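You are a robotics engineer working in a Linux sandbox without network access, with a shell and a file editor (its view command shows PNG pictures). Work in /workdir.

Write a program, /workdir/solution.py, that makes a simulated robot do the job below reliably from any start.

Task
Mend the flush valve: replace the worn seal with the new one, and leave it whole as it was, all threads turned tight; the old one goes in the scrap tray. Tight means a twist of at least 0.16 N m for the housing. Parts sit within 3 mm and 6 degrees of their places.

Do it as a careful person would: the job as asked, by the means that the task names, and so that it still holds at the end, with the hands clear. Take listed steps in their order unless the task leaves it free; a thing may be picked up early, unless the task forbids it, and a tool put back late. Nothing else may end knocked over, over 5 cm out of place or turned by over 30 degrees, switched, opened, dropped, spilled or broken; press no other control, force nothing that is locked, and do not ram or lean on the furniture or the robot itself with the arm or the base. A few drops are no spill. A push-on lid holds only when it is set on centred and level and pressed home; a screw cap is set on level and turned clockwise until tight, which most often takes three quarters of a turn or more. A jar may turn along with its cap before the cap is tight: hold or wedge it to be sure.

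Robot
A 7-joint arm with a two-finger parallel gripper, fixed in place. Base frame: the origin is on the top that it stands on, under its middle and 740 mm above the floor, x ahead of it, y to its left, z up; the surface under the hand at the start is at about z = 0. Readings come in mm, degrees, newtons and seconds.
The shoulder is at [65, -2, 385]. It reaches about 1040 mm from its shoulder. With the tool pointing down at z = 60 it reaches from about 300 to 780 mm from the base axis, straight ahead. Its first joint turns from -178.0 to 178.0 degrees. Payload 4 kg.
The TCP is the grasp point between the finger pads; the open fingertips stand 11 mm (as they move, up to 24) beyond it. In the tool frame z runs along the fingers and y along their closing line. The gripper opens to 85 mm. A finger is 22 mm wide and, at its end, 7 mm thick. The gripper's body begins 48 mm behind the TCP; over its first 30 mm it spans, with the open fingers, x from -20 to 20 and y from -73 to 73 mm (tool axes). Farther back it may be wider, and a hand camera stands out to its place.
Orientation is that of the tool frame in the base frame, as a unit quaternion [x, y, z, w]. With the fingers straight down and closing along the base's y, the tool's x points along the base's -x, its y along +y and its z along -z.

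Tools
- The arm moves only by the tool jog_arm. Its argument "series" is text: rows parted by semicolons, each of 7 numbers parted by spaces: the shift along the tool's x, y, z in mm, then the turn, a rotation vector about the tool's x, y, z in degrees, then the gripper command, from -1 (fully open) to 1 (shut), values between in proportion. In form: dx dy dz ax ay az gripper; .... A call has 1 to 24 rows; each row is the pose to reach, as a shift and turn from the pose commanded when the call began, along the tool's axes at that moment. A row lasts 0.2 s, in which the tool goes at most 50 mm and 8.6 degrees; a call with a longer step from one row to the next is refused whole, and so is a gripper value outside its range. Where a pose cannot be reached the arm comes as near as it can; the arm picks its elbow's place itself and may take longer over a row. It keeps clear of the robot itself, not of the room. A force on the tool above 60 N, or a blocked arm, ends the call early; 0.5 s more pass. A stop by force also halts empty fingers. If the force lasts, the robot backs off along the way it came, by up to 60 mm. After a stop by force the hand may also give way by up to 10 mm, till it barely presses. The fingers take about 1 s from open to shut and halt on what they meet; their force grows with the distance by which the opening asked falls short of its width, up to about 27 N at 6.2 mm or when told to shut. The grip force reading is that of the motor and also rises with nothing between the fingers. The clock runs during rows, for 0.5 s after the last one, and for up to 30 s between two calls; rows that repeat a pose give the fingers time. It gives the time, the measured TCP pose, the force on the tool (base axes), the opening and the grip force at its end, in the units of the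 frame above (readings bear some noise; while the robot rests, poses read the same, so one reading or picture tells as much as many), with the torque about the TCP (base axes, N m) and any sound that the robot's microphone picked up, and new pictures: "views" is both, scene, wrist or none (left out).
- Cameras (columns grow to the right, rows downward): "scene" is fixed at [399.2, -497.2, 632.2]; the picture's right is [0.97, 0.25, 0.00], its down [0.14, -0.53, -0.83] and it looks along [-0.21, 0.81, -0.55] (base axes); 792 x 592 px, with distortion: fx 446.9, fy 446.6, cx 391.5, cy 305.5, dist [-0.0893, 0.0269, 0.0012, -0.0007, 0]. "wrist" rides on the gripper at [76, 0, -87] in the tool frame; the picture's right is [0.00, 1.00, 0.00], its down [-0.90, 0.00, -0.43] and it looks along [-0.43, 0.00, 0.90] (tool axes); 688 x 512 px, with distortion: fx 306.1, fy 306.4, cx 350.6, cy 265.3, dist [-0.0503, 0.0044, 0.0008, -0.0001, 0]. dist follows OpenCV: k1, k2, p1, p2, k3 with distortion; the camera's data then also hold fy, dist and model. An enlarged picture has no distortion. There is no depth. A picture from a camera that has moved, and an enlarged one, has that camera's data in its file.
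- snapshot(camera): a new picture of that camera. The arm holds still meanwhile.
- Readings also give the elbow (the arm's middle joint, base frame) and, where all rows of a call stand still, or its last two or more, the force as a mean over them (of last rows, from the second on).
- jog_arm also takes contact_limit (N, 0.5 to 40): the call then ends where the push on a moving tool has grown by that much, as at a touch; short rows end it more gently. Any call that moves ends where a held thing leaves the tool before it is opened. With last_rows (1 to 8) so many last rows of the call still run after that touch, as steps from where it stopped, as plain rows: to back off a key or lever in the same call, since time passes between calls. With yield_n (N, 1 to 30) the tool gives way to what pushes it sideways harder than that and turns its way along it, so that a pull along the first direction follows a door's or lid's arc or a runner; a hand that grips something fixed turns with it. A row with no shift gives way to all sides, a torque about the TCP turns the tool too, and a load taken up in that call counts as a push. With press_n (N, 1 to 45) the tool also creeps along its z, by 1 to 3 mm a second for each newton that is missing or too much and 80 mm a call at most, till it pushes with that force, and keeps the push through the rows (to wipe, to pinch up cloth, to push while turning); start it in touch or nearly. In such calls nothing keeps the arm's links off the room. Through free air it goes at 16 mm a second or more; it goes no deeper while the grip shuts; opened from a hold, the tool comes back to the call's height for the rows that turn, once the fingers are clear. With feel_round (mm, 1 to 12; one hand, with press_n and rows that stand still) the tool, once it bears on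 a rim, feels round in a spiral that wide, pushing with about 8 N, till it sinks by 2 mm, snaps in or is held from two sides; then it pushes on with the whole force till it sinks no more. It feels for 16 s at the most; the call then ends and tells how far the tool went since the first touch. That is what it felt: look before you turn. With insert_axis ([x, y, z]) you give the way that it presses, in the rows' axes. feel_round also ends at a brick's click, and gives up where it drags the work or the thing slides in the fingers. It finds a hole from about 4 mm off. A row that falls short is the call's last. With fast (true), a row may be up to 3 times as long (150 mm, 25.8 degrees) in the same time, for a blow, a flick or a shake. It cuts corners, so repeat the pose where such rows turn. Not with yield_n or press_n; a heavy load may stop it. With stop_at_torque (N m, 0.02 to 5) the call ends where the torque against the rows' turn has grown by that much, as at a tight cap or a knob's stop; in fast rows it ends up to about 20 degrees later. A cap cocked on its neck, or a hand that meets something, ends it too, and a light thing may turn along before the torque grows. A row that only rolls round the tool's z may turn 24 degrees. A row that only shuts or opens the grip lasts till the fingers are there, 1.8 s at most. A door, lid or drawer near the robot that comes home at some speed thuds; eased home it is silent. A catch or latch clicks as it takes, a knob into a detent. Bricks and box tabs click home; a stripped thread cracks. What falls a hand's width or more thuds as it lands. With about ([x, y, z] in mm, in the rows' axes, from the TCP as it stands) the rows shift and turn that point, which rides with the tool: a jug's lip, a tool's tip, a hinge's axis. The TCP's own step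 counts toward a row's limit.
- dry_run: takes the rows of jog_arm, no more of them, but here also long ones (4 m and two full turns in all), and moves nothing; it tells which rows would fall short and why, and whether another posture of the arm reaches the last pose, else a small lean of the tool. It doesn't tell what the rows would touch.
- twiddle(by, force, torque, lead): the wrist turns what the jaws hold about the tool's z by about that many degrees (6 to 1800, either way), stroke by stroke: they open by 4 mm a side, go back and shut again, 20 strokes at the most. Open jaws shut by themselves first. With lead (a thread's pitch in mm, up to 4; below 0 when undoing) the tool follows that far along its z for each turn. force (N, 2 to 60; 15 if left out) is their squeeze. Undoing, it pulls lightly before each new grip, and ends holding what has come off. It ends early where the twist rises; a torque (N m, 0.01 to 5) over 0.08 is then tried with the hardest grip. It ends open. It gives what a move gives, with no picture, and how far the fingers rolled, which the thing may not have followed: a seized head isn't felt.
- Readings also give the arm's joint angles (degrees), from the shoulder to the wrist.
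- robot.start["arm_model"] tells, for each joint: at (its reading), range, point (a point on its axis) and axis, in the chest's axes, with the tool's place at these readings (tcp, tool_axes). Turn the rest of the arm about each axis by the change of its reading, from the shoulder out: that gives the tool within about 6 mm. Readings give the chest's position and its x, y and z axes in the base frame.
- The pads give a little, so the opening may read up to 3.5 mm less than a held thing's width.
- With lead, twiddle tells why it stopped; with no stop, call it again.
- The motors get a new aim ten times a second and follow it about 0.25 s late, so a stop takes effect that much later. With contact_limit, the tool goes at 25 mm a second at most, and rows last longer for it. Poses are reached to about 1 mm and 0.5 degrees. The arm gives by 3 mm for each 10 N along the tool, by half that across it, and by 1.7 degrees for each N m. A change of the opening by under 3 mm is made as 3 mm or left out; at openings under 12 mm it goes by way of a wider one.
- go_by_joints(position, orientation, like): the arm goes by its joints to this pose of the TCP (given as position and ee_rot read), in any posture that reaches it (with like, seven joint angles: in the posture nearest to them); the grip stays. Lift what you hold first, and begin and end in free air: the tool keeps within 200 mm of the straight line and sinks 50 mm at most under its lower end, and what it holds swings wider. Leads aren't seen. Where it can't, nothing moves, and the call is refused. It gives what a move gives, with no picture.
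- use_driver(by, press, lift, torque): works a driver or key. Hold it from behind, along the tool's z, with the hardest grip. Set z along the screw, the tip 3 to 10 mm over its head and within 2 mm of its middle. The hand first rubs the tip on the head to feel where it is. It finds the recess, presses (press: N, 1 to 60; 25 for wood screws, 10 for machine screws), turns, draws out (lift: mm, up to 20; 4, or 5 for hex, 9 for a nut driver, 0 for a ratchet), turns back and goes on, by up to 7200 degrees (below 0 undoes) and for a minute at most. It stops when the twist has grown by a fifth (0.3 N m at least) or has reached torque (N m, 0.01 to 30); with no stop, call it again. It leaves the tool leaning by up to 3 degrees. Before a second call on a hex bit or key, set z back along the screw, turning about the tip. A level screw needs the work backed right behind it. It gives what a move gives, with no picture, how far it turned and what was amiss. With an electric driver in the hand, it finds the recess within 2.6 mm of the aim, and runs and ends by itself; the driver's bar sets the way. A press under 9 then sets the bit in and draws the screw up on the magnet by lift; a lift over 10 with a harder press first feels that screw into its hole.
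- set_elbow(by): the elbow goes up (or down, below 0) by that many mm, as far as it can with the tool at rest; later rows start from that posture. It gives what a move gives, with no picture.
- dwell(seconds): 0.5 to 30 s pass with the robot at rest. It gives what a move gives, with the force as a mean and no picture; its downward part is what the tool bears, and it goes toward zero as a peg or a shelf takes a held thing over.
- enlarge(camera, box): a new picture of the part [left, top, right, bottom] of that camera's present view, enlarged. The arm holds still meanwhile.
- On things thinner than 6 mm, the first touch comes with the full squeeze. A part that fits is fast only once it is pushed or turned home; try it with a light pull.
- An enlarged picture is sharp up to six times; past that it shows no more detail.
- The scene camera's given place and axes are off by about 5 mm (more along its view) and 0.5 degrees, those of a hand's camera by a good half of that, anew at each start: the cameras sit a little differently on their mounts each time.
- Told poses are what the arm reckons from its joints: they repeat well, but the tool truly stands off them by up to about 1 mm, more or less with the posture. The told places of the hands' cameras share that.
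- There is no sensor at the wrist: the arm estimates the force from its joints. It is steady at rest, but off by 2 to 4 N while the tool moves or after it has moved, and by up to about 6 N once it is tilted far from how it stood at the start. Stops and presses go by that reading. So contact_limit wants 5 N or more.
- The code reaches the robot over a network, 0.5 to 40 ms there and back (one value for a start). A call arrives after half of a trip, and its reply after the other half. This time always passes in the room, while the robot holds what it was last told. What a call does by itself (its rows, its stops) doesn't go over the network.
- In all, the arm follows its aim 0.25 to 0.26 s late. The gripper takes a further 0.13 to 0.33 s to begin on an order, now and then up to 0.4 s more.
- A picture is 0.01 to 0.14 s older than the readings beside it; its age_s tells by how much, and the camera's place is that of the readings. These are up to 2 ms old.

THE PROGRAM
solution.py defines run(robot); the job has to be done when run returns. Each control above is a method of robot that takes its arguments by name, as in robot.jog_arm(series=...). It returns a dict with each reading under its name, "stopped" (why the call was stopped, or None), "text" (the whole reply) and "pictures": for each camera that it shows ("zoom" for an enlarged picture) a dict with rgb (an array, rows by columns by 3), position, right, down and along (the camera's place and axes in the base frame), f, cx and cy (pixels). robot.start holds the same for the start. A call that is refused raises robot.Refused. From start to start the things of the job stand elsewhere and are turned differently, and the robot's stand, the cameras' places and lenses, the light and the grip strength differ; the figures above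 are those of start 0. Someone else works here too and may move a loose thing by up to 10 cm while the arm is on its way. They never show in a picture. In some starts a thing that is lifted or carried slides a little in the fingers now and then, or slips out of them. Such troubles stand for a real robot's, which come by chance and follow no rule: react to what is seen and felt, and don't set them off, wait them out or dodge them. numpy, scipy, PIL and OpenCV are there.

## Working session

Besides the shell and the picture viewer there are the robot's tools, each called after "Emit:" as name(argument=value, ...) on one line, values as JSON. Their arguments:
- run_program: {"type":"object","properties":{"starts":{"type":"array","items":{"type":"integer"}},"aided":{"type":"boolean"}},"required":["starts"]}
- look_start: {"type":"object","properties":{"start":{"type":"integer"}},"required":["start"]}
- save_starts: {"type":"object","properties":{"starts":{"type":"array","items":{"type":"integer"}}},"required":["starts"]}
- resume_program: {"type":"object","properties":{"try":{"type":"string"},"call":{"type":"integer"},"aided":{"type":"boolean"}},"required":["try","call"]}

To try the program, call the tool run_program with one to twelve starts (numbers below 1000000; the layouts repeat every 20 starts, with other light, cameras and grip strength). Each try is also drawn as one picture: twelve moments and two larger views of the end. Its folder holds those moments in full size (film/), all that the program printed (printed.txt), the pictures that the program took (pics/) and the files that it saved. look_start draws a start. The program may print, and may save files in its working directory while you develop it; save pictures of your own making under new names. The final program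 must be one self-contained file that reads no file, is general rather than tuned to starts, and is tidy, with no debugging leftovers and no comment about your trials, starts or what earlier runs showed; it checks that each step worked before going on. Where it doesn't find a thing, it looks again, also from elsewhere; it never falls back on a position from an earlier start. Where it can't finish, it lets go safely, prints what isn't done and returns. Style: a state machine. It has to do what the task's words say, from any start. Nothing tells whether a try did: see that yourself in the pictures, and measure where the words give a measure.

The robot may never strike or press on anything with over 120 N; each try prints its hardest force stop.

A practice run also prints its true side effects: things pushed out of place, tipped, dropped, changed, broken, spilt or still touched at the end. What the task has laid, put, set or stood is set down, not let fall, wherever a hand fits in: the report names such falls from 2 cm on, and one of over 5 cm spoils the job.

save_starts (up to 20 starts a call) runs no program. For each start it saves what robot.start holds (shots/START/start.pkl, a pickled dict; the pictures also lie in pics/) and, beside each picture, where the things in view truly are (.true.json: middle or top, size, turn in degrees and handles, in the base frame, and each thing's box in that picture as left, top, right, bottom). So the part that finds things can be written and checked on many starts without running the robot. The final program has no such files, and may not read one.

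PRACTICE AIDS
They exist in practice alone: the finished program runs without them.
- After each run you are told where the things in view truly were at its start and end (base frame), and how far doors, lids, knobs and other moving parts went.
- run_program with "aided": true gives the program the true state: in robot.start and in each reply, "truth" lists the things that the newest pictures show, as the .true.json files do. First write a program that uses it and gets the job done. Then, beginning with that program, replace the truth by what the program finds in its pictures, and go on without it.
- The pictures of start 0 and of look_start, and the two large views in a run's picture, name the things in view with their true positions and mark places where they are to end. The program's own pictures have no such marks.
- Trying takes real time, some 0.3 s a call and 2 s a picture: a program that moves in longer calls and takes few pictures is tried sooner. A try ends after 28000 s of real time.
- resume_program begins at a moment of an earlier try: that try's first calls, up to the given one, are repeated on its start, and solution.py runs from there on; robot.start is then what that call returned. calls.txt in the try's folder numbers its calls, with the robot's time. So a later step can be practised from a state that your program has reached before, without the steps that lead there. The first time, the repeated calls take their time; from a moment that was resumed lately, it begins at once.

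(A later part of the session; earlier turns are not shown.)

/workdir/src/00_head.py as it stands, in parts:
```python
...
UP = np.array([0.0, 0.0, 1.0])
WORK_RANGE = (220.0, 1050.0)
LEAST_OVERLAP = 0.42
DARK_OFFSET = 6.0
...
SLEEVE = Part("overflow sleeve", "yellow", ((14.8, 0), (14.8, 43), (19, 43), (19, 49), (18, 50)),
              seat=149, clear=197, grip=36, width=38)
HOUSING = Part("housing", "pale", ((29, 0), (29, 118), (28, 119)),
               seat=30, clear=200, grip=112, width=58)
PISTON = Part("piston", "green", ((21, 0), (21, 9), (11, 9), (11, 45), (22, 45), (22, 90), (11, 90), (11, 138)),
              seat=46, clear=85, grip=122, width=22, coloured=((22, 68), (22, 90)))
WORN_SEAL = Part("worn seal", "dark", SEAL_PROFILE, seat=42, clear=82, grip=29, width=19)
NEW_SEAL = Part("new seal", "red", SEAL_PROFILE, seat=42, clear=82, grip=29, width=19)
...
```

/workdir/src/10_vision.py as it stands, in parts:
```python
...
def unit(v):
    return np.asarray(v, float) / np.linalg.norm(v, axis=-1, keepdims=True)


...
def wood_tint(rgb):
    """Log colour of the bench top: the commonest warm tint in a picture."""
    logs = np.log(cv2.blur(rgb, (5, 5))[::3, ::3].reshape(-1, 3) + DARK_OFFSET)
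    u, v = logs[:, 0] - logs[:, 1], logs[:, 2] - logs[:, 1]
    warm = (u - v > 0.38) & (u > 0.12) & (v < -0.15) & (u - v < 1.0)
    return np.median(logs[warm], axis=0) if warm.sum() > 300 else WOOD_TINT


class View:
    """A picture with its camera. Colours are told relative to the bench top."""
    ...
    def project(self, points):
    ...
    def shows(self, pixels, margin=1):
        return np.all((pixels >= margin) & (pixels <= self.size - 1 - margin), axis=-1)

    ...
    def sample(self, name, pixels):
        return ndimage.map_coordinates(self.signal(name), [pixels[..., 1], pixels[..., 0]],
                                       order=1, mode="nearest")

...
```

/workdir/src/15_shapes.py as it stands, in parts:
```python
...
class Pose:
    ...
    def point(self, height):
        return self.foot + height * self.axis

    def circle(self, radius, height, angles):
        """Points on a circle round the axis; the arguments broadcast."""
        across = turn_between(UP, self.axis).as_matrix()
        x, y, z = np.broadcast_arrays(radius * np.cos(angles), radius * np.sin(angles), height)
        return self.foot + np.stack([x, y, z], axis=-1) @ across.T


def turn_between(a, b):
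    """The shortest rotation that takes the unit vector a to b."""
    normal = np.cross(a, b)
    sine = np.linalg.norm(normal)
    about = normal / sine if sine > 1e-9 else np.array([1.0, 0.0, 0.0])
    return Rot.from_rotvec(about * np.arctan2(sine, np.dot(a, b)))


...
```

```bash
cd /workdir && cat > src/20_bench.py <<'E'

# ---------------------------------------------------------------- the bench

class Bench:
    """A map of the bench top, made of the cells that some picture showed bare."""

    CELL = 10.0
    SPAN = 1100.0

    def __init__(self):
        ticks = np.arange(-self.SPAN, self.SPAN, self.CELL)
        x, y = np.meshgrid(ticks, ticks, indexing="ij")
        self.cells = np.dstack([x, y, np.zeros_like(x)])
        self.bare = np.zeros(x.shape, bool)
        self.to_edge = self.to_tall = np.zeros(x.shape)

    def add(self, view):
        points = self.cells.reshape(-1, 3)
        pixels = view.project(points)
        ahead = unit(points - view.position) @ view.axes[:, 2] > 0.5
        bare = ahead & view.shows(pixels) & (view.sample("wood", pixels) > 0)
        self.bare |= ndimage.binary_opening(bare.reshape(self.bare.shape), np.ones((2, 2)))

    def survey(self, known):
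        """Measures the room round each cell. What hides the top, known things aside, counts as tall."""
        labels, count = ndimage.label(self.bare)
        sizes = ndimage.sum(self.bare, labels, range(1, count + 1))
        top = labels == 1 + np.argmax(sizes)
        hull = np.zeros(top.shape, np.uint8)
        cv2.fillConvexPoly(hull, cv2.convexHull(np.argwhere(top)[:, ::-1].astype(np.int32)), 1)
        hidden = (hull > 0) & ~top
        for xy, radius in known:
            hidden &= self.distance(xy) > radius
        hidden = ndimage.binary_opening(hidden, np.ones((4, 4)))
        self.to_edge = ndimage.distance_transform_edt(hull) * self.CELL
        self.to_tall = ndimage.distance_transform_edt(~hidden) * self.CELL

    def distance(self, xy):
        return np.linalg.norm(self.cells[..., :2] - xy[:2], axis=2)

    def lookup(self, table, points):
        index = np.round((np.asarray(points)[..., :2] + self.SPAN) / self.CELL).astype(int)
        index = index.clip(0, len(table) - 1)
        return table[index[..., 0], index[..., 1]]

    def free_spot(self, valve, keep_off):
        """The place near the valve with most room; keep_off holds (place, wanted distance)."""
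        radius = self.distance(np.zeros(2))
        room = [1.5 * (self.to_edge - 75), self.to_tall - 125, radius - 340, 690 - radius]
        room += [self.distance(xy) - wanted for xy, wanted in keep_off]
        score = np.minimum(np.min(room, axis=0), 25) - 0.08 * self.distance(valve)
        return self.cells[np.unravel_index(np.argmax(score), score.shape)][:2]
E
cat > src/30_arm.py <<'E'

# ---------------------------------------------------------------- the arm

def azimuth(point):
    return np.degrees(np.arctan2(point[1], point[0]))


def wrapped(angle):
    return (angle + 180.0) % 360.0 - 180.0


def pointing_down(point, twist=0.0, lean=0.0):
    """The tool over a point. Untwisted, its camera is on the far side; a lean tips it outward."""
    return (Rot.from_euler("z", azimuth(point), degrees=True)
            * Rot.from_euler("y", -lean, degrees=True)
            * Rot.from_euler("z", twist, degrees=True) * Rot.from_quat([1, 0, 0, 0]))


class Arm:
    """Moves the tool in the base frame, always starting from its measured pose."""

    def __init__(self, robot):
        self.robot = robot
        self.reply = robot.start
        self.opening = FULL_OPENING

    @property
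    def position(self):
        return np.array(self.reply["position"], float)

    @property
    def rotation(self):
        return Rot.from_quat(self.reply["ee_rot"])

    @property
    def width(self):
        return self.reply["grip_width"]

    def series(self, poses):
        origin, back = self.position, self.rotation.inv()
        grip = np.clip(1 - 2 * self.opening / FULL_OPENING, -1, 1)
        rows = [(*back.apply(p - origin), *(back * r).as_rotvec(degrees=True), grip) for p, r in poses]
        return ";".join(" ".join(f"{value:.3f}" for value in row) for row in rows)

    def jog(self, poses, **options):
        """Runs rows; tells whether they all ran to their end."""
        self.reply = self.robot.jog_arm(series=self.series(poses), **options)
        return not self.reply["stopped"] and "out of reach" not in self.reply["text"]

    def turn_to(self, rotation):
        """The turn to a rotation as a swing of the tool's axis and a roll that the last joint allows."""
        here, there = self.rotation.apply(UP), rotation.apply(UP)
        swing = turn_between(here, there)
        roll = ((swing * self.rotation).inv() * rotation).as_rotvec(degrees=True)[2]
        return swing.as_rotvec(degrees=True), roll

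    def move(self, position, rotation=None, step=45.0, **options):
        """Goes along a straight line; tells whether it got there."""
        while True:
            start, held = self.position, self.rotation
            swing, roll = self.turn_to(held if rotation is None else rotation)
            last_joint = self.reply["joint angles"][6] - wrapped(azimuth(position) - azimuth(start))
            if abs(roll) > 45:
                roll = last_joint - wrapped(last_joint - roll)
            rows = int(max(np.linalg.norm(position - start) / step,
                           (np.linalg.norm(swing) + abs(roll)) / 8.0)) + 1
            shares = np.arange(1, min(rows, 20) + 1) / rows
            poses = [(start + s * (position - start),
                      Rot.from_rotvec(s * swing, degrees=True) * held
                      * Rot.from_euler("z", s * roll, degrees=True)) for s in shares]
            if not self.jog(poses, **options):
                return False
            if rows <= 20:
                return True

    def settle(self, position, rotation, tolerance=0.4):
        """Corrects the pose until its reading is close."""
        for _ in range(4):
            off = np.linalg.norm(position - self.position)
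            turned = np.degrees((rotation * self.rotation.inv()).magnitude())
            if off < tolerance and turned < 0.3:
                return
            self.move(position, rotation)

    def feel_to(self, position, rotation=None, limit=TOUCH):
        """Goes slowly toward a position; tells whether it met something on the way."""
        return not self.move(position, rotation, step=5.0, contact_limit=limit)

    def open_to(self, opening):
        self.opening = opening
        self.jog([(self.position, self.rotation)])

    def reaches(self, position, rotation):
        text = self.robot.dry_run(series=self.series([(position, rotation)]))["text"]
        return "short" not in text

    def twiddle(self, **options):
        self.reply = self.robot.twiddle(**options)
        return self.reply["stopped"] or ""
E
sed -i 's/^LEAST_OVERLAP = 0.42/LEAST_OVERLAP = 0.42\nFULL_OPENING = 85.0\nTOUCH = 6.0/' src/00_head.py
cat > dev/aided1.py <<'E'

import json
class Dev:
    def __init__(s, robot):
        s.r=robot; s.a=Arm(robot); s.T={}; s.n=0; s.upd(robot.start); s.tint={}
        s.bench=Bench()
        for c,p in robot.start['pictures'].items():
            s.tint[c]=wood_tint(p['rgb']); s.bench.add(View(p,s.tint[c]))
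        jog=s.a.jog
        def j(poses,**kw):
            ok=jog(poses,**kw)
            if not ok: print('      !',s.a.reply['time'],s.a.position,(s.a.reply['stopped'] or s.a.reply['text'][:200])[:110])
            if 'sound' in s.a.reply: print('      SOUND',s.a.reply['time'],s.a.reply['sound'])
            s.upd(s.a.reply)
            return ok
        s.a.jog=j
    def upd(s,r):
        for t in r.get('truth',[]): s.T[t['name']]=t
    def c(s,n):
        t=s.T[n]; return np.array(t.get('centre') or t.get('top'),float)
    def snap(s,tag,cam='wrist'):
        r=s.r.snapshot(camera=cam); s.upd(r); s.n+=1
        p=r['pictures'][cam]
        return View(p,s.tint[cam])
    def log(s,tag,part=None):
        a=s.a; x=''
        if part:
            t=s.T[part.name]; x=f"{part.name} c={t['centre']} tilt={t['tilt']} yaw={t['yaw']} rel={np.round(a.rotation.inv().apply(s.c(part.name)-a.position),1)}"
        print(f"[{tag}] t={a.reply['time']} p={a.position} j7={a.reply['joint angles'][6]} w={a.width} gf={a.reply['grip_force']} {x}")
    def travel(s,p,R,safe):
        a=s.a; z=max(safe,p[2])
        if a.position[2]<z-3: a.move(at(a.position,z))
        a.move(at(p,z),R)
        if z>p[2]: a.move(p,R)
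    def twist(s,xy,part):
        best=None
        for tw in (0,45,-45,90,-90,135,-135):
            cam=at(xy,0)+pointing_down(xy,tw).apply([85,0,0])
            d=min([np.linalg.norm(cam[:2]-s.c(n)[:2])-30 for n in ('housing','piston') if n!=part.name and np.linalg.norm(s.c(n)[:2]-xy[:2])>20]+[s.bench.lookup(s.bench.to_tall,cam),70])
            if best is None or d>best[0]: best=(d,tw)
        return best[1]
    def pick(s,part,safe):
        a=s.a; n=part.name
        for k in range(3):
            c=s.c(n); z=c[2]-part.height/2; z=part.seat if z>20 else 0
            R=pointing_down(c,s.twist(c,part))
            top=z+part.height if part is not HOUSING or z==0 else 184
            if a.opening<84: a.open_to(85)
            s.travel(at(c,top+45),R,safe if k==0 else 0); s.snap('look'); s.log('look',part)
            if np.linalg.norm(s.c(n)-c)<3: break
            print('   MOVED',n,c,s.c(n))
        c=s.c(n); seal=part in (NEW_SEAL,WORN_SEAL)
        if part is not HOUSING: a.open_to(part.width+(11 if seal else 24))
        a.settle(at(c,top+45),R)
        if seal:
            a.move(at(c,z+42),R); a.feel_to(at(c,z+20),R); s.log('touch'); a.move(at(c,a.position[2]+(0.8 if z==0 else 2)),R)
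        else:
            a.move(at(c,top+14),R); a.feel_to(at(c,z+part.grip),R)
        if part is HOUSING and z>0:
            a.settle(at(c,z+part.grip),R)
            for k in range(3):
                why=a.twiddle(by=-900,force=25,lead=-4); print('   twiddle',why,a.reply.get('fingers rolled'),a.position,a.width)
                if 'come off' in why: break
            a.opening=0
        else: a.open_to(17.5 if part is NEW_SEAL else 0)
        s.snap('gripped'); s.log('gripped',part)
        a.move(at(a.position,(part.clear if z>0 else 30)+part.grip)); s.snap('lifted'); s.log('lifted',part)
        return s.holding(part)
    def holding(s,part):
        ok=np.linalg.norm(s.c(part.name)-s.a.position)<part.grip+20 and np.linalg.norm((s.c(part.name)-s.a.position)[:2])<20
        if not ok: print('   LOST',part.name); s.snap('lost','scene'); s.log('lost',part)
        return ok
    def place(s,part,xy,z,safe,lean=0):
        a=s.a; R=pointing_down(xy,s.twist(xy,part) if lean==0 else 0,lean)
        over=(part.clear if z>20 else 35)+part.grip
        s.travel(at(xy,over),R,safe); s.snap('over'); s.log('over',part)
        if part is WORN_SEAL:
            s.snap('x','scene'); print('   tray',s.c('scrap'),xy); 
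            if np.linalg.norm(s.c('scrap')[:2]-xy[:2])>5: print('   MOVED tray'); xy=s.c('scrap'); s.travel(at(xy,over),R,0)
        if not s.holding(part): return False
        a.settle(at(xy,over),R)
        a.feel_to(at(xy,z+part.grip-12),R); s.snap('down'); s.log('down',part)
        if part is HOUSING and z>0:
            for k in range(2):
                why=a.twiddle(by=700 if k==0 else 200,force=20,lead=4,torque=0.45); print('   twiddle',why,a.reply.get('fingers rolled'),a.position,a.width)
                if 'rose' in why: break
            a.open_to(85)
        else: a.open_to(min(85,part.width+(11 if part.height<20 else 24)))
        a.move(at(a.position,z+part.height+(80 if part is HOUSING else 45))); a.open_to(85); s.snap('left'); s.log('left',part)
        return True

def run(robot):
    d=Dev(robot); a=d.a
    V=d.c('housing')[:2]; out=unit(V)
    p=at(V+out*60,430); d.travel(p,pointing_down(p,0,20),430); d.bench.add(d.snap('overview')); d.log('overview')
    for tw,h,off in ((-110,250,0),(110,250,0),(0,330,40)):
        p=at(V+off*np.array([-out[1],out[0]]),h); a.move(p,pointing_down(p,tw)); d.bench.add(d.snap('cal')); d.log('cal')
    d.bench.survey([(V,130),(d.c('new seal'),50),(d.c('scrap'),110)])
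    keep=[(V,150),(d.c('new seal'),160),(d.c('scrap'),170)]; spots={}
    for part in (HOUSING,PISTON,SLEEVE):
        spots[part]=d.bench.free_spot(V,keep); keep.append((spots[part],105))
    print('spots',list(spots.values()))
    im=np.dstack([d.bench.bare*120,(d.bench.to_tall==0)*255,(d.bench.to_edge>0)*80]).astype(np.uint8)
    for q,_ in keep: cv2.circle(im,tuple(int((x+1100)/10) for x in q[1::-1]),2,(255,255,255),-1)
    cv2.imwrite('map.png',im[70:220,50:220])
    print(robot.dry_run(series=a.series([(at(out*900,40),pointing_down(V))]))['text'])
    print(robot.dry_run(series=a.series([(at(out*600,40),pointing_down(V))]))['text'])
    tray=d.c('scrap'); lean=max(0,(np.hypot(*tray[:2])-740)/5)
    for part,xy,z,s1,s2 in ((SLEEVE,spots[SLEEVE],0,0,240),(HOUSING,spots[HOUSING],0,230,315),(PISTON,spots[PISTON],0,230,260),(WORN_SEAL,None,4,190,190),
                          (NEW_SEAL,V,42,190,190),(PISTON,V,46,190,260),(HOUSING,V,30,230,315),(SLEEVE,V,149,230,240)):
        if not d.pick(part,s1): return
        if not d.place(part,d.c('scrap') if xy is None else xy,z,s2,lean if xy is None else 0): return
    a.move(at(a.position,330)); d.snap('end','scene')
E
cat src/[0-3]*.py dev/aided1.py > solution.py && python3 -c "import solution"
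```

```text
(no output)
```

Emit:
run_program(starts=[1,2], aided=true)

```text
start 1: the program ran to its end; ended at 38 s after 31 calls; force stops 0; side effects: none; picture: runs/015_start1/film.png
truly, at the start (base frame, mm): new seal middle [538.0, 28.0, 7.0], turned -84.0 degrees; piston middle [400.0, 105.0, 115.0], turned 0.0 degrees; overflow sleeve middle [400.0, 105.0, 174.0], turned 0.0 degrees; housing middle [400.0, 105.0, 90.0], turned 0.0 degrees; worn seal middle [400.0, 105.0, 49.0], turned 0.0 degrees; scrap top [731.0, 80.0, 4.0], turned 31.0 degrees
truly, at the end (base frame, mm): new seal middle [538.0, 28.0, 7.0], turned -84.0 degrees; piston middle [400.0, 105.0, 115.0], turned 0.0 degrees; overflow sleeve middle [570.0, 231.0, 17.0], turned 41.0 degrees; housing middle [400.0, 105.0, 90.0], turned 0.0 degrees; scrap top [731.0, 80.0, 4.0], turned 31.0 degrees; leaflet middle [493.0, 367.0, 133.0], turned -10.0 degrees
[overview] t=7.5 p=[458.5 120.3 429.2] j7=-4.3 w=85.1 gf=0.2 
[cal] t=11.5 p=[401.1 104.4 250.1] j7=-116.9 w=85.1 gf=0.0 
[cal] t=18.2 p=[400.  104.6 249.7] j7=63.8 w=85.1 gf=0.0 
[cal] t=21.7 p=[390.1 144.2 330.2] j7=-18.6 w=85.1 gf=0.1 
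spots [array([360., -60.]), array([110., 380.]), array([280., 190.])]
would fall short: row 1 (row 1: joint 4 at its end (1 is at the shoulder); short by 124.0 mm and 1.0 degrees; no clear posture reaches the last pose from here)
every row is in reach
[look] t=22.9 p=[399.1 104.5 243.3] j7=-24.9 w=85.1 gf=0.1 overflow sleeve c=[400.0, 105.0, 174.0] tilt=0 yaw=0.0 rel=[ 1.3 -0.1 69.3]
[gripped] t=31.4 p=[399.8 105.  185.1] j7=-32.1 w=37.3 gf=30.6 overflow sleeve c=[400.0, 105.0, 174.0] tilt=0 yaw=0.0 rel=[ 0.2 -0.  11.1]
[lifted] t=32.3 p=[399.7 104.5 233.6] j7=-26.4 w=37.3 gf=30.6 overflow sleeve c=[400.0, 105.0, 223.0] tilt=0 yaw=0.0 rel=[ 0.4 -0.5 10.6]
      ! 36.1 [287.4 184.8 239.8] stopped in row 14: the held thing left the tool; the commanded pose is now the measured one
[over] t=37.9 p=[279.6 190.2  71. ] j7=-3.8 w=0.0 gf=25.3 overflow sleeve c=[570.0, 231.0, 17.0] tilt=85 yaw=41.0 rel=[-130.2  262.9   53.4]
   LOST overflow sleeve
[lost] t=37.9 p=[279.6 190.2  71. ] j7=-3.8 w=0.0 gf=25.3 overflow sleeve c=[570.0, 231.0, 17.0] tilt=85 yaw=41.0 rel=[-130.2  262.9   53.4]

start 2: the program ran to its end; ended at 320 s after 243 calls; force stops 0; side effects: none; picture: runs/015_start2/film.png
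truly, at the start (base frame, mm): new seal middle [485.0, 87.0, 7.0], turned 132.0 degrees; piston middle [350.0, 55.0, 115.0], turned 0.0 degrees; overflow sleeve middle [350.0, 55.0, 174.0], turned 0.0 degrees; housing middle [350.0, 55.0, 90.0], turned 0.0 degrees; worn seal middle [350.0, 55.0, 49.0], turned 0.0 degrees; scrap top [627.0, 153.0, 4.0], turned -26.0 degrees; leaflet middle [411.0, 368.0, 133.0], turned -7.0 degrees
truly, at the end (base frame, mm): new seal middle [350.0, 55.0, 49.0], turned 131.0 degrees; piston middle [349.0, 55.0, 115.0], turned -1.0 degrees; overflow sleeve middle [350.0, 55.0, 174.0], turned 0.0 degrees; housing middle [350.0, 55.0, 90.0], turned -179.0 degrees; worn seal middle [626.0, 153.0, 11.0], turned 5.0 degrees; scrap top [628.0, 153.0, 4.0], turned -26.0 degrees; leaflet middle [411.0, 368.0, 133.0], turned -7.0 degrees; scrap tray middle [628.0, 153.0, 13.0], turned -26.0 degrees
.  206.5] j7=-25.1 w=21.6 gf=29.3 piston c=[349.0, 56.0, 154.0] tilt=0 yaw=-1.0 rel=[-0.1  0.2 52.5]
      ! 216.5 [349.7  55.4 167.9] stopped in row 10: the force on the tool changed by as much as was asked; the commanded pose now lies on the r
[down] t=216.5 p=[349.7  55.4 167.9] j7=-31.3 w=21.6 gf=28.9 piston c=[349.0, 55.0, 115.0] tilt=0 yaw=-1.0 rel=[-0.6  0.2 52.9]
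[left] t=220.3 p=[349.9  55.1 228.8] j7=-21.2 w=85.2 gf=0.1 piston c=[349.0, 55.0, 115.0] tilt=0 yaw=-1.0 rel=[ -0.9  -0.3 113.8]
[look] t=222.8 p=[ 410.  -108.9  164.1] j7=-18.8 w=85.2 gf=0.0 housing c=[410.0, -109.0, 60.0] tilt=0 yaw=-24.0 rel=[  0.4   0.  104.1]
[gripped] t=227.1 p=[ 409.6 -109.3  112.1] j7=-22.2 w=57.9 gf=28.5 housing c=[410.0, -109.0, 60.0] tilt=0 yaw=-24.0 rel=[ 0.  -0.1 52.1]
[lifted] t=227.8 p=[ 410.4 -109.8  141.3] j7=-20.0 w=57.9 gf=28.4 housing c=[411.0, -110.0, 89.0] tilt=0 yaw=-24.0 rel=[ 0.3  0.3 52.3]
[over] t=231.4 p=[349.7  54.9 312.1] j7=-8.3 w=57.9 gf=28.5 housing c=[349.0, 55.0, 259.0] tilt=0 yaw=0.0 rel=[-0.7  0.1 53.1]
      ! 242.4 [349.8  55.  148.2] stopped in row 15: the force on the tool changed by as much as was asked; the commanded pose now lies on the r
[down] t=242.4 p=[349.8  55.  148.2] j7=-35.0 w=57.9 gf=28.3 housing c=[350.0, 55.0, 96.0] tilt=0 yaw=0.0 rel=[ 0.3  0.2 52.2]
   twiddle the twist at the wrist rose to the torque asked for 532.0 [350.   56.  143.5] 72.0
[left] t=290.2 p=[350.2  55.7 228.9] j7=-113.0 w=85.2 gf=0.0 housing c=[350.0, 55.0, 90.0] tilt=0 yaw=-179.0 rel=[  2.7   0.2 138.9]
[look] t=295.4 p=[659.2 -40.5  95.5] j7=4.8 w=85.2 gf=0.1 overflow sleeve c=[659.0, -40.0, 25.0] tilt=0 yaw=-12.0 rel=[-0.6 -0.3 70.5]
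[gripped] t=304.2 p=[658.8 -39.8  36.6] j7=4.7 w=36.9 gf=29.0 overflow sleeve c=[659.0, -40.0, 25.0] tilt=0 yaw=-13.0 rel=[ 0.2  0.2 11.6]
[lifted] t=305.1 p=[658.8 -39.9  65.6] j7=4.5 w=36.9 gf=28.9 overflow sleeve c=[659.0, -40.0, 54.0] tilt=0 yaw=-13.0 rel=[ 0.2  0.1 11.6]
[over] t=309.4 p=[350.5  55.3 233.4] j7=-1.2 w=36.9 gf=28.2 overflow sleeve c=[351.0, 55.0, 222.0] tilt=0 yaw=0.0 rel=[ 0.4  0.4 11.4]
      ! 315.2 [350.8  54.3 185.6] stopped in row 11: the force on the tool changed by as much as was asked; the commanded pose now lies on the r
[down] t=315.2 p=[350.8  54.3 185.6] j7=-1.1 w=36.9 gf=28.8 overflow sleeve c=[351.0, 54.0, 174.0] tilt=0 yaw=0.0 rel=[ 0.1  0.4 11.6]
[left] t=318.8 p=[349.4  55.3 244.3] j7=-1.0 w=85.2 gf=0.1 overflow sleeve c=[350.0, 55.0, 174.0] tilt=0 yaw=0.0 rel=[ 0.4  0.7 70.3]
```

```bash
cd /workdir && python3 - <<'E'
p='dev/aided1.py'; s=open(p).read()
s=s.replace("import json\n","import json, builtins\nLOG=open('log.txt','w')\ndef print(*a): builtins.print(*a,file=LOG,flush=True)\n",1)
open(p,'w').write(s)
E
cat src/[0-3]*.py dev/aided1.py > solution.py; rm -f log.txt
```

```text
(no output)
```

Emit:
run_program(starts=[3,4,5,6,7,8,9,10,11], aided=true)

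```text
start 3: the program ran to its end; ended at 210 s after 150 calls; force stops 0; side effects: none; picture: runs/016_start3/film.png
truly, at the start (base frame, mm): new seal middle [733.0, 7.0, 7.0], turned 179.0 degrees; piston middle [400.0, 55.0, 115.0], turned 0.0 degrees; overflow sleeve middle [400.0, 55.0, 174.0], turned 0.0 degrees; housing middle [400.0, 55.0, 90.0], turned 0.0 degrees; worn seal middle [400.0, 55.0, 49.0], turned 0.0 degrees; scrap top [609.0, 136.0, 4.0], turned 174.0 degrees; leaflet middle [454.0, 362.0, 133.0], turned 9.0 degrees; scrap tray middle [609.0, 136.0, 13.0], turned 174.0 degrees
truly, at the end (base frame, mm): new seal middle [734.0, 7.0, 7.0], turned 179.0 degrees; piston middle [540.0, -50.0, 69.0], turned -13.0 degrees; blue float middle [540.0, -51.0, 57.0], turned -13.0 degrees; green float middle [540.0, -51.0, 80.0], turned -13.0 degrees; overflow sleeve middle [630.0, -130.0, 25.0], turned -20.0 degrees; housing middle [400.0, -120.0, 60.0], turned 156.0 degrees; worn seal middle [609.0, 136.0, 11.0], turned 5.0 degrees; scrap top [610.0, 137.0, 4.0], turned 174.0 degrees; scrap tray middle [610.0, 137.0, 13.0], turned 174.0 degrees; leaflet middle [454.0, 362.0, 133.0], turned 9.0 degrees

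start 4: the program ran to its end; ended at 109 s after 61 calls; force stops 0; side effects: fv housing on the floor; picture: runs/016_start4/film.png
truly, at the start (base frame, mm): new seal middle [520.0, -129.0, 7.0], turned -93.0 degrees; piston middle [500.0, 5.0, 115.0], turned 0.0 degrees; overflow sleeve middle [500.0, 5.0, 174.0], turned 0.0 degrees; housing middle [500.0, 5.0, 90.0], turned 0.0 degrees; worn seal middle [500.0, 5.0, 49.0], turned 0.0 degrees; scrap top [682.0, 25.0, 4.0], turned -60.0 degrees; leaflet middle [529.0, 313.0, 133.0], turned 6.0 degrees
truly, at the end (base frame, mm): new seal middle [520.0, -129.0, 7.0], turned -93.0 degrees; piston middle [500.0, 5.0, 115.0], turned 0.0 degrees; blue float middle [501.0, 5.0, 103.0], turned 0.0 degrees; green float middle [501.0, 5.0, 126.0], turned 0.0 degrees; overflow sleeve middle [350.0, -50.0, 25.0], turned -54.0 degrees; worn seal middle [500.0, 5.0, 49.0], turned 0.0 degrees; scrap top [682.0, 25.0, 4.0], turned -60.0 degrees; scrap tray middle [682.0, 25.0, 13.0], turned -60.0 degrees

start 5: the program ran to its end; ended at 331 s after 241 calls; force stops 0; side effects: none; picture: runs/016_start5/film.png
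truly, at the start (base frame, mm): new seal middle [642.0, -14.0, 7.0], turned -25.0 degrees; piston middle [500.0, 55.0, 115.0], turned 0.0 degrees; overflow sleeve middle [500.0, 55.0, 174.0], turned 0.0 degrees; housing middle [500.0, 55.0, 90.0], turned 0.0 degrees; worn seal middle [500.0, 55.0, 49.0], turned 0.0 degrees; scrap top [839.0, 87.0, 4.0], turned 19.0 degrees
truly, at the end (base frame, mm): new seal middle [500.0, 55.0, 49.0], turned -18.0 degrees; piston middle [500.0, 55.0, 115.0], turned 0.0 degrees; overflow sleeve middle [500.0, 55.0, 174.0], turned -1.0 degrees; housing middle [500.0, 55.0, 90.0], turned -178.0 degrees; worn seal middle [848.0, 88.0, 11.0], turned -2.0 degrees; scrap top [837.0, 87.0, 4.0], turned 19.0 degrees; leaflet middle [740.0, 327.0, 133.0], turned 17.0 degrees

start 6: the program ran to its end; ended at 154 s after 55 calls; force stops 0; side effects: none; picture: runs/016_start6/film.png
truly, at the start (base frame, mm): new seal middle [675.0, -53.0, 7.0], turned 51.0 degrees; piston middle [550.0, 105.0, 115.0], turned 0.0 degrees; overflow sleeve middle [550.0, 105.0, 174.0], turned 0.0 degrees; housing middle [550.0, 105.0, 90.0], turned 0.0 degrees; worn seal middle [550.0, 105.0, 49.0], turned 0.0 degrees; scrap top [805.0, 7.0, 4.0], turned 167.0 degrees
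truly, at the end (base frame, mm): new seal middle [675.0, -53.0, 7.0], turned 51.0 degrees; piston middle [550.0, 105.0, 115.0], turned 0.0 degrees; overflow sleeve middle [301.0, 231.0, 25.0], turned 27.0 degrees; housing middle [550.0, 105.0, 96.0], turned -161.0 degrees; worn seal middle [550.0, 105.0, 49.0], turned 0.0 degrees; scrap top [805.0, 7.0, 4.0], turned 167.0 degrees; leaflet middle [669.0, 290.0, 133.0], turned -6.0 degrees; scrap tray middle [805.0, 7.0, 13.0], turned 167.0 degrees

start 7: the program ran to its end; ended at 356 s after 251 calls; force stops 0; side effects: none; picture: runs/016_start7/film.png
truly, at the start (base frame, mm): new seal middle [504.0, -89.0, 7.0], turned -174.0 degrees; piston middle [400.0, 5.0, 115.0], turned 0.0 degrees; overflow sleeve middle [400.0, 5.0, 174.0], turned 0.0 degrees; housing middle [400.0, 5.0, 90.0], turned 0.0 degrees; worn seal middle [400.0, 5.0, 49.0], turned 0.0 degrees; scrap top [624.0, -91.0, 4.0], turned -47.0 degrees; leaflet middle [643.0, 252.0, 133.0], turned -1.0 degrees
truly, at the end (base frame, mm): new seal middle [400.0, 5.0, 49.0], turned -165.0 degrees; piston middle [399.0, 5.0, 115.0], turned -1.0 degrees; overflow sleeve middle [400.0, 4.0, 174.0], turned -2.0 degrees; housing middle [400.0, 5.0, 90.0], turned 0.0 degrees; worn seal middle [623.0, -91.0, 11.0], turned -8.0 degrees; scrap top [625.0, -91.0, 4.0], turned -47.0 degrees; scrap tray middle [625.0, -91.0, 13.0], turned -47.0 degrees; leaflet middle [643.0, 252.0, 133.0], turned -1.0 degrees

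start 8: the program ran to its end; ended at 174 s after 61 calls; force stops 0; side effects: none; picture: runs/016_start8/film.png
truly, at the start (base frame, mm): new seal middle [697.0, 65.0, 7.0], turned 107.0 degrees; piston middle [500.0, 105.0, 115.0], turned 0.0 degrees; overflow sleeve middle [500.0, 105.0, 174.0], turned 0.0 degrees; housing middle [500.0, 105.0, 90.0], turned 0.0 degrees; worn seal middle [500.0, 105.0, 49.0], turned 0.0 degrees; scrap top [623.0, -44.0, 4.0], turned -168.0 degrees; leaflet middle [513.0, 339.0, 133.0], turned 15.0 degrees
truly, at the end (base frame, mm): new seal middle [697.0, 65.0, 7.0], turned 107.0 degrees; piston middle [500.0, 105.0, 115.0], turned 0.0 degrees; overflow sleeve middle [159.0, 450.0, 25.0], turned 59.0 degrees; housing middle [500.0, 105.0, 96.0], turned -153.0 degrees; scrap top [623.0, -44.0, 4.0], turned -168.0 degrees; leaflet middle [504.0, 353.0, 133.0], turned 10.0 degrees; scrap tray middle [623.0, -44.0, 13.0], turned -168.0 degrees

start 9: the program ran to its end; ended at 343 s after 236 calls; force stops 0; side effects: none; picture: runs/016_start9/film.png
truly, at the start (base frame, mm): new seal middle [606.0, 16.0, 7.0], turned -132.0 degrees; piston middle [500.0, 105.0, 115.0], turned 0.0 degrees; overflow sleeve middle [500.0, 105.0, 174.0], turned 0.0 degrees; housing middle [500.0, 105.0, 90.0], turned 0.0 degrees; worn seal middle [500.0, 105.0, 49.0], turned 0.0 degrees; scrap top [785.0, 15.0, 4.0], turned 129.0 degrees; leaflet middle [688.0, 359.0, 133.0], turned -6.0 degrees
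truly, at the end (base frame, mm): new seal middle [500.0, 105.0, 49.0], turned -120.0 degrees; piston middle [499.0, 105.0, 115.0], turned -1.0 degrees; overflow sleeve middle [500.0, 105.0, 174.0], turned 0.0 degrees; housing middle [500.0, 105.0, 90.0], turned -4.0 degrees; worn seal middle [787.0, 16.0, 11.0], turned -11.0 degrees; scrap top [785.0, 15.0, 4.0], turned 129.0 degrees; leaflet middle [688.0, 359.0, 133.0], turned -6.0 degrees; scrap tray middle [785.0, 15.0, 13.0], turned 129.0 degrees

start 10: the program ran to its end; ended at 224 s after 57 calls; force stops 0; side effects: none; picture: runs/016_start10/film.png
truly, at the start (base frame, mm): new seal middle [401.0, 475.0, 7.0], turned -26.0 degrees; piston middle [244.0, 393.0, 115.0], turned 45.0 degrees; overflow sleeve middle [244.0, 393.0, 174.0], turned 45.0 degrees; housing middle [244.0, 393.0, 90.0], turned 45.0 degrees; scrap top [421.0, 611.0, 4.0], turned 144.0 degrees; leaflet middle [95.0, 640.0, 133.0], turned 31.0 degrees
truly, at the end (base frame, mm): new seal middle [401.0, 475.0, 7.0], turned -26.0 degrees; piston middle [244.0, 393.0, 115.0], turned 45.0 degrees; overflow sleeve middle [-140.0, 349.0, 25.0], turned 99.0 degrees; housing middle [244.0, 393.0, 96.0], turned -99.0 degrees; scrap top [421.0, 611.0, 4.0], turned 144.0 degrees; leaflet middle [95.0, 640.0, 133.0], turned 31.0 degrees; scrap tray middle [421.0, 611.0, 13.0], turned 144.0 degrees

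start 11: the program ran to its end; ended at 329 s after 243 calls; force stops 0; side effects: none; picture: runs/016_start11/film.png
truly, at the start (base frame, mm): new seal middle [375.0, 318.0, 7.0], turned 105.0 degrees; piston middle [244.0, 393.0, 115.0], turned 45.0 degrees; overflow sleeve middle [244.0, 393.0, 174.0], turned 45.0 degrees; housing middle [244.0, 393.0, 90.0], turned 45.0 degrees; worn seal middle [244.0, 393.0, 49.0], turned 45.0 degrees; scrap top [570.0, 517.0, 4.0], turned 41.0 degrees
truly, at the end (base frame, mm): piston middle [243.0, 393.0, 115.0], turned 45.0 degrees; overflow sleeve middle [243.0, 392.0, 174.0], turned 46.0 degrees; housing middle [244.0, 393.0, 90.0], turned -133.0 degrees; worn seal middle [571.0, 519.0, 11.0], turned 29.0 degrees; scrap top [570.0, 517.0, 4.0], turned 41.0 degrees; leaflet middle [194.0, 640.0, 133.0], turned 26.0 degrees
```

```bash
cd /workdir; for i in 3 4 6 8 10; do echo == $i; tail -n 9 runs/016_start$i/log.txt | cut -c1-190; done; grep -H -e MOVED -e SOUND -e LOST runs/01[56]*/log.txt | cut -c1-150
```

```text
== 3
[left] t=190.3 p=[609.2 136.5  62.1] j7=-26.1 w=85.2 gf=0.1 worn seal c=[609.0, 136.0, 11.0] tilt=0 yaw=5.0 rel=[-0.4  0.4 51.1]
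[look] t=195.6 p=[733.9   5.8  59.6] j7=-13.3 w=85.2 gf=0.1 new seal c=[733.0, 7.0, 7.0] tilt=0 yaw=179.0 rel=[-0.8 -1.5 52.6]
      ! 201.3 [732.2   6.7  27.9] stopped in row 5: the force on the tool changed by as much as was asked; the commanded pose now lies on the ro
[touch] t=201.3 p=[732.2   6.7  27.9] j7=-13.4 w=30.0 gf=0.1 
[gripped] t=203.2 p=[734.2   6.9  29.1] j7=-12.6 w=17.6 gf=0.6 new seal c=[734.0, 7.0, 7.0] tilt=0 yaw=179.0 rel=[-0.2  0.  22.1]
[lifted] t=203.9 p=[733.    7.   58.3] j7=-12.6 w=18.0 gf=1.7 new seal c=[733.0, 7.0, 34.0] tilt=0 yaw=179.0 rel=[ 0.   0.1 24.3]
[over] t=209.7 p=[400.3  54.1 110.4] j7=-41.5 w=17.2 gf=0.1 new seal c=[734.0, 7.0, 7.0] tilt=0 yaw=179.0 rel=[324.1  92.8 103. ]
   LOST new seal
[lost] t=209.7 p=[400.3  54.1 110.4] j7=-41.5 w=17.2 gf=0.1 new seal c=[734.0, 7.0, 7.0] tilt=0 yaw=179.0 rel=[324.1  92.8 103. ]
== 4
[left] t=43.8 p=[350.5 -50.2  95.2] j7=-45.1 w=85.1 gf=0.1 overflow sleeve c=[350.0, -50.0, 25.0] tilt=0 yaw=-54.0 rel=[-0.6  0.5 70.2]
[look] t=47.6 p=[499.3   4.1 229.3] j7=-9.9 w=85.1 gf=0.0 housing c=[500.0, 5.0, 90.0] tilt=0 yaw=0.0 rel=[  0.4  -0.3 139.3]
   twiddle it has come off its thread and is still held -570.0 [499.2   4.7 153.8] 58.1
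[gripped] t=100.7 p=[499.2   4.7 153.8] j7=161.2 w=58.1 gf=37.1 housing c=[499.0, 5.0, 101.0] tilt=0 yaw=-150.0 rel=[ 0.7  0.1 52.8]
[lifted] t=102.0 p=[499.1   4.8 312.1] j7=168.2 w=58.1 gf=37.0 housing c=[499.0, 5.0, 259.0] tilt=0 yaw=-149.0 rel=[ 0.8  0.  53.1]
      ! 106.3 [409.8 -88.4 313. ] stopped in row 17: the held thing left the tool; the commanded pose is now the measured one
[over] t=109.4 p=[ 340.  -159.9  146.9] j7=-8.5 w=0.0 gf=30.7 housing c=[369.0, -282.0, -680.0] tilt=180 yaw=71.0 rel=[ 81.4  97.4 826.7]
   LOST housing
[lost] t=109.4 p=[ 340.  -159.9  146.9] j7=-8.5 w=0.0 gf=30.7 housing c=[369.0, -282.0, -680.0] tilt=180 yaw=71.0 rel=[ 81.4  97.4 826.7]
== 6
[left] t=39.3 p=[300.2 230.3  95.4] j7=7.1 w=85.3 gf=0.0 overflow sleeve c=[301.0, 231.0, 25.0] tilt=0 yaw=27.0 rel=[ 0.9 -0.1 70.4]
[look] t=43.1 p=[549.4 106.2 228.7] j7=10.8 w=85.3 gf=0.0 housing c=[550.0, 105.0, 90.0] tilt=0 yaw=0.0 rel=[  1.    0.8 138.7]
   twiddle it turns too hard, or the strokes slip, at about 1.16 N m -596.0 [550.2 105.5 148.9] 72.0
   twiddle it turns too hard, or the strokes slip, at about 1.13 N m -15.0 [550.2 105.8 149. ] 72.0
   twiddle it turns too hard, or the strokes slip, at about 1.18 N m -14.0 [550.3 102.3 149.7] 72.0
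[gripped] t=152.1 p=[550.3 102.3 149.7] j7=70.4 w=72.0 gf=0.2 housing c=[550.0, 105.0, 96.0] tilt=0 yaw=-161.0 rel=[ 2.9  0.1 53.7]
[lifted] t=153.5 p=[550.2 101.5 311.6] j7=75.1 w=0.0 gf=15.1 housing c=[550.0, 105.0, 96.0] tilt=0 yaw=-161.0 rel=[  4.1   0.3 215.6]
   LOST housing
[lost] t=153.5 p=[550.2 101.5 311.6] j7=75.1 w=0.0 gf=15.1 housing c=[550.0, 105.0, 96.0] tilt=0 yaw=-161.0 rel=[  4.1   0.3 215.6]
== 8
[left] t=46.4 p=[159.3 449.7  94.9] j7=-13.9 w=85.3 gf=0.1 overflow sleeve c=[159.0, 450.0, 25.0] tilt=0 yaw=59.0 rel=[ 0.3 -0.5 69.9]
[look] t=53.0 p=[500.1 104.2 228.4] j7=4.9 w=85.3 gf=0.1 housing c=[500.0, 105.0, 90.0] tilt=0 yaw=0.0 rel=[ 1.000e-01 -1.100e+00  1.384e+02]
   twiddle it turns too hard, or the strokes slip, at about 1.15 N m -605.0 [499.3 102.5 149.5] 72.0
   twiddle it turns too hard, or the strokes slip, at about 1.09 N m -40.0 [499.4 103.4 150.7] 72.0
   twiddle it turns too hard, or the strokes slip, at about 1.09 N m -14.0 [499.4 102.7 151. ] 72.0
[gripped] t=172.2 p=[499.4 102.7 151. ] j7=48.2 w=72.0 gf=0.1 housing c=[500.0, 105.0, 96.0] tilt=0 yaw=-153.0 rel=[ 2.   0.3 55. ]
[lifted] t=173.6 p=[498.9 102.9 311.9] j7=54.1 w=0.0 gf=7.8 housing c=[500.0, 105.0, 96.0] tilt=0 yaw=-153.0 rel=[ -0.3   1.8 215.9]
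   LOST housing
[lost] t=173.6 p=[498.9 102.9 311.9] j7=54.1 w=0.0 gf=7.8 housing c=[500.0, 105.0, 96.0] tilt=0 yaw=-153.0 rel=[ -0.3   1.8 215.9]
== 10
[left] t=42.8 p=[-139.7  350.4   94.5] j7=-44.7 w=85.1 gf=0.1 overflow sleeve c=[-140.0, 349.0, 25.0] tilt=0 yaw=99.0 rel=[-1.2 -0.8 69.5]
[look] t=47.3 p=[244.  392.7 228.7] j7=-22.6 w=85.1 gf=0.0 housing c=[244.0, 393.0, 90.0] tilt=0 yaw=45.0 rel=[  1.1  -0.6 138.7]
   twiddle it turns too hard, or the strokes slip, at about 1.04 N m -591.0 [243.5 392.2 149.6] 72.0
   twiddle it turns too hard, or the strokes slip, at about 0.99 N m -162.0 [243.1 392.5 153.7] 72.0
   twiddle it turns too hard, or the strokes slip, at about 0.85 N m -162.0 [243.1 391.5 161.7] 72.0
[gripped] t=222.9 p=[243.1 391.5 161.7] j7=36.3 w=72.0 gf=0.1 housing c=[244.0, 393.0, 96.0] tilt=0 yaw=-99.0 rel=[ 0.4  1.2 65.7]
[lifted] t=224.2 p=[242.9 391.3 312. ] j7=46.3 w=0.0 gf=4.5 housing c=[244.0, 393.0, 96.0] tilt=0 yaw=-99.0 rel=[ -1.1  -0.6 216. ]
   LOST housing
[lost] t=224.2 p=[242.9 391.3 312. ] j7=46.3 w=0.0 gf=4.5 housing c=[244.0, 393.0, 96.0] tilt=0 yaw=-99.0 rel=[ -1.1  -0.6 216. ]
runs/016_start10/log.txt:   LOST housing
runs/016_start3/log.txt:   LOST new seal
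runs/016_start4/log.txt:   LOST housing
runs/016_start6/log.txt:   LOST housing
runs/016_start8/log.txt:   LOST housing
```

```bash
cd /workdir && cat > dev/slides.py <<'E'
import sys,re,numpy as np
for d in sys.argv[1:]:
    try: L=open(d+'/log.txt').read().split('\n')
    except: L=open(d+'/printed.txt').read().split('\n')
    out=[];base=None
    for l in L:
        m=re.match(r'\[(gripped|lifted|over)\] .* w=(\S+) gf=(\S+) (.*) c=.*tilt=(\d+).*rel=\[(.*)\]',l)
        if m:
            rel=np.array(m[6].split(),float)
            if m[1]=='gripped': base=rel; out.append(f'| {m[4].split()[-1] if "seal" not in m[4] else m[4]+" w"+m[2]+" f"+m[3]}')
            else:
                dd=rel-base
                if np.linalg.norm(dd)>1.3 or int(m[5])>1: out.append(f'{m[1]}:{dd.round(0).astype(int).tolist()} t{m[5]}')
    print(d[5:],' '.join(out))
E
python3 dev/slides.py runs/015* runs/016*; cat runs/016_start6/calls.txt | sed -n 44,56p | cut -c1-150
```

```text
015_start1 | sleeve over:[-130, 263, 42] t85
015_start2 | sleeve | housing | piston | worn seal w18.9 f28.8 | new seal w18.9 f2.8 | piston | housing | sleeve
016_start10 | sleeve | housing lifted:[-2, -2, 150] t0
016_start11 | sleeve | housing | piston | worn seal w18.7 f37.8 over:[0, 0, -1] t6 | new seal w18.7 f14.5 | piston | housing | sleeve
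016_start3 | sleeve | housing | piston | worn seal w18.8 f24.2 | new seal w17.6 f0.6 lifted:[0, 0, 2] t0 over:[324, 93, 81] t0
016_start4 | sleeve | housing over:[81, 97, 774] t180
016_start5 | sleeve | housing | piston | worn seal w18.8 f21.1 over:[0, -1, 2] t20 | new seal w18.8 f3.1 | piston lifted:[1, -1, 0] t0 | housing | sleeve
016_start6 | sleeve | housing lifted:[1, 0, 162] t0
016_start7 | sleeve | housing | piston over:[1, 1, 1] t1 | worn seal w18.8 f41.9 lifted:[-1, 0, 1] t1 over:[-1, 0, 2] t1 | new seal w17.9 f0.2 | piston | housing | sleeve
016_start8 | sleeve | housing lifted:[-2, 2, 161] t0
016_start9 | sleeve | housing lifted:[1, 0, 2] t0 over:[1, 0, 2] t1 | piston | worn seal w18.8 f24.4 over:[0, 0, 3] t9 | new seal w18.8 f3.7 | piston | housing | sleeve
44 49.5 s jog_arm
45 50.2 s jog_arm
46 50.9 s jog_arm
47 51.6 s jog_arm
48 52.4 s jog_arm
49 125.7 s twiddle
50 138.5 s twiddle
51 152.1 s twiddle
52 152.2 s snapshot
53 153.5 s jog_arm
54 153.5 s snapshot
55 153.5 s snapshot
```

View /workdir/runs/016_start10/film.png

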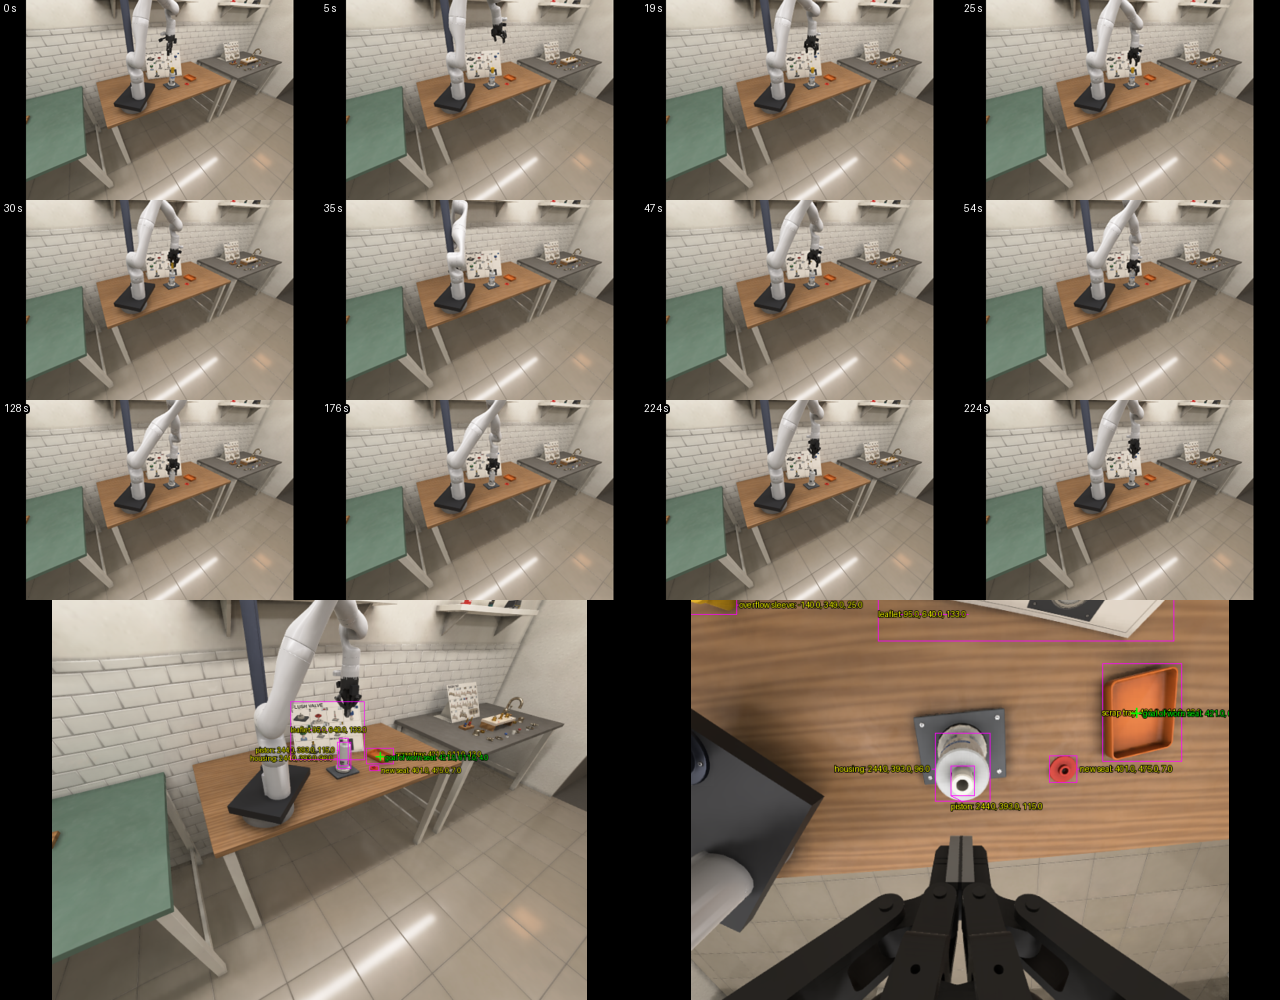

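```bash
cd /workdir && cat > mk.sh <<'E'
#!/bin/bash
# src + dev helper class + experiment from stdin
cat src/[0-3]*.py <(sed '/^def run/,$d' dev/aided1.py | grep -v -e '^LOG' -e '^def print') - > solution.py
E
./mk.sh <<'E'
def run(robot):
    a=Arm(robot); a.opening=72
    def st(tag):
        r=robot.snapshot(camera='scene'); t=[t for t in r['truth'] if t['name']=='housing'][0]
        print(tag,a.position,a.width,a.reply['contact_force'],a.reply['wrist_torque'],a.reply['joint angles'][6],(a.reply['stopped'] or '')[:50],t['centre'],t['yaw'],t['tilt'])
    print(robot.start['text']); st('start')
    a.open_to(0); st('grip')
    a.feel_to(a.position+[0,0,15],limit=12); st('pull')
    a.move(a.position+[0,0,1], a.rotation*Rot.from_euler('z',-20,degrees=True)); st('turn')
    a.feel_to(a.position+[0,0,15],limit=12); st('pull')
E
```

```text
(no output)
```

Emit:
resume_program(try="016_start6", call=49, aided=true)

```text
start 6: the program ran to its end; ended at 133 s after 9 calls; force stops 0; side effects: fv housing is still touched; picture: runs/017_start6/film.png
truly, at the start (base frame, mm): new seal middle [675.0, -53.0, 7.0], turned 51.0 degrees; piston middle [550.0, 105.0, 115.0], turned 0.0 degrees; overflow sleeve middle [550.0, 105.0, 174.0], turned 0.0 degrees; housing middle [550.0, 105.0, 90.0], turned 0.0 degrees; worn seal middle [550.0, 105.0, 49.0], turned 0.0 degrees; scrap top [805.0, 7.0, 4.0], turned 167.0 degrees
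truly, at the end (base frame, mm): new seal middle [675.0, -53.0, 7.0], turned 51.0 degrees; piston middle [550.0, 105.0, 115.0], turned 0.0 degrees; overflow sleeve middle [301.0, 231.0, 25.0], turned 27.0 degrees; housing middle [550.0, 105.0, 111.0], turned -156.0 degrees; worn seal middle [550.0, 105.0, 49.0], turned 0.0 degrees; scrap top [805.0, 7.0, 4.0], turned 167.0 degrees; leaflet middle [669.0, 290.0, 133.0], turned -6.0 degrees; scrap tray middle [805.0, 7.0, 13.0], turned 167.0 degrees
time: 125.7
position: [550.2, 105.5, 148.9]
ee_rot: [0.843, 0.538, 0.0, 0.006]
contact_force: [1.8, -0.6, 0.2]
mean force: [1.84, -0.14, -0.03]
wrist_torque: [0.21, 0.3, -0.01]
grip_width: 72.0
grip_force: 0.0
joint angles: [6.6, 44.0, -9.4, 94.1, 10.7, 42.7, 43.9]
elbow: [350.1, 27.9, 687.9]
chest position: [-0.1, 0.0, 384.6]
chest axes: [[1.0, 0.0, 0.0], [0.0, 1.0, 0.0], [0.0, 0.0, 1.0]]
fingers rolled: -596.0
strokes: 7
stopped: it turns too hard, or the strokes slip, at about 1.16 N m
start [550.2 105.5 148.9] 72.0 [1.8, -0.6, 0.2] [0.21, 0.3, -0.01] 43.9 it turns too hard, or the strokes slip, at about 1 [550.0, 105.0, 96.0] -160.0 0
grip [550.2 105.5 149. ] 58.0 [1.7, -0.5, 0.4] [0.19, 0.32, -0.01] 43.9  [550.0, 105.0, 96.0] -160.0 0
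pull [550.1 105.4 149. ] 58.0 [1.1, 2.5, -0.8] [-0.25, 0.11, -0.19] 43.9 stopped in row 3: the force on the tool changed by [550.0, 105.0, 96.0] -160.0 0
turn [549.8 104.5 149.1] 57.5 [0.1, -0.6, -2.9] [-0.09, 0.19, -0.81] 58.7  [550.0, 105.0, 96.0] -158.0 0
pull [550.  105.  164.8] 57.5 [0.3, 1.1, -1.7] [0.04, 0.28, -0.25] 59.8  [550.0, 105.0, 111.0] -156.0 0
```

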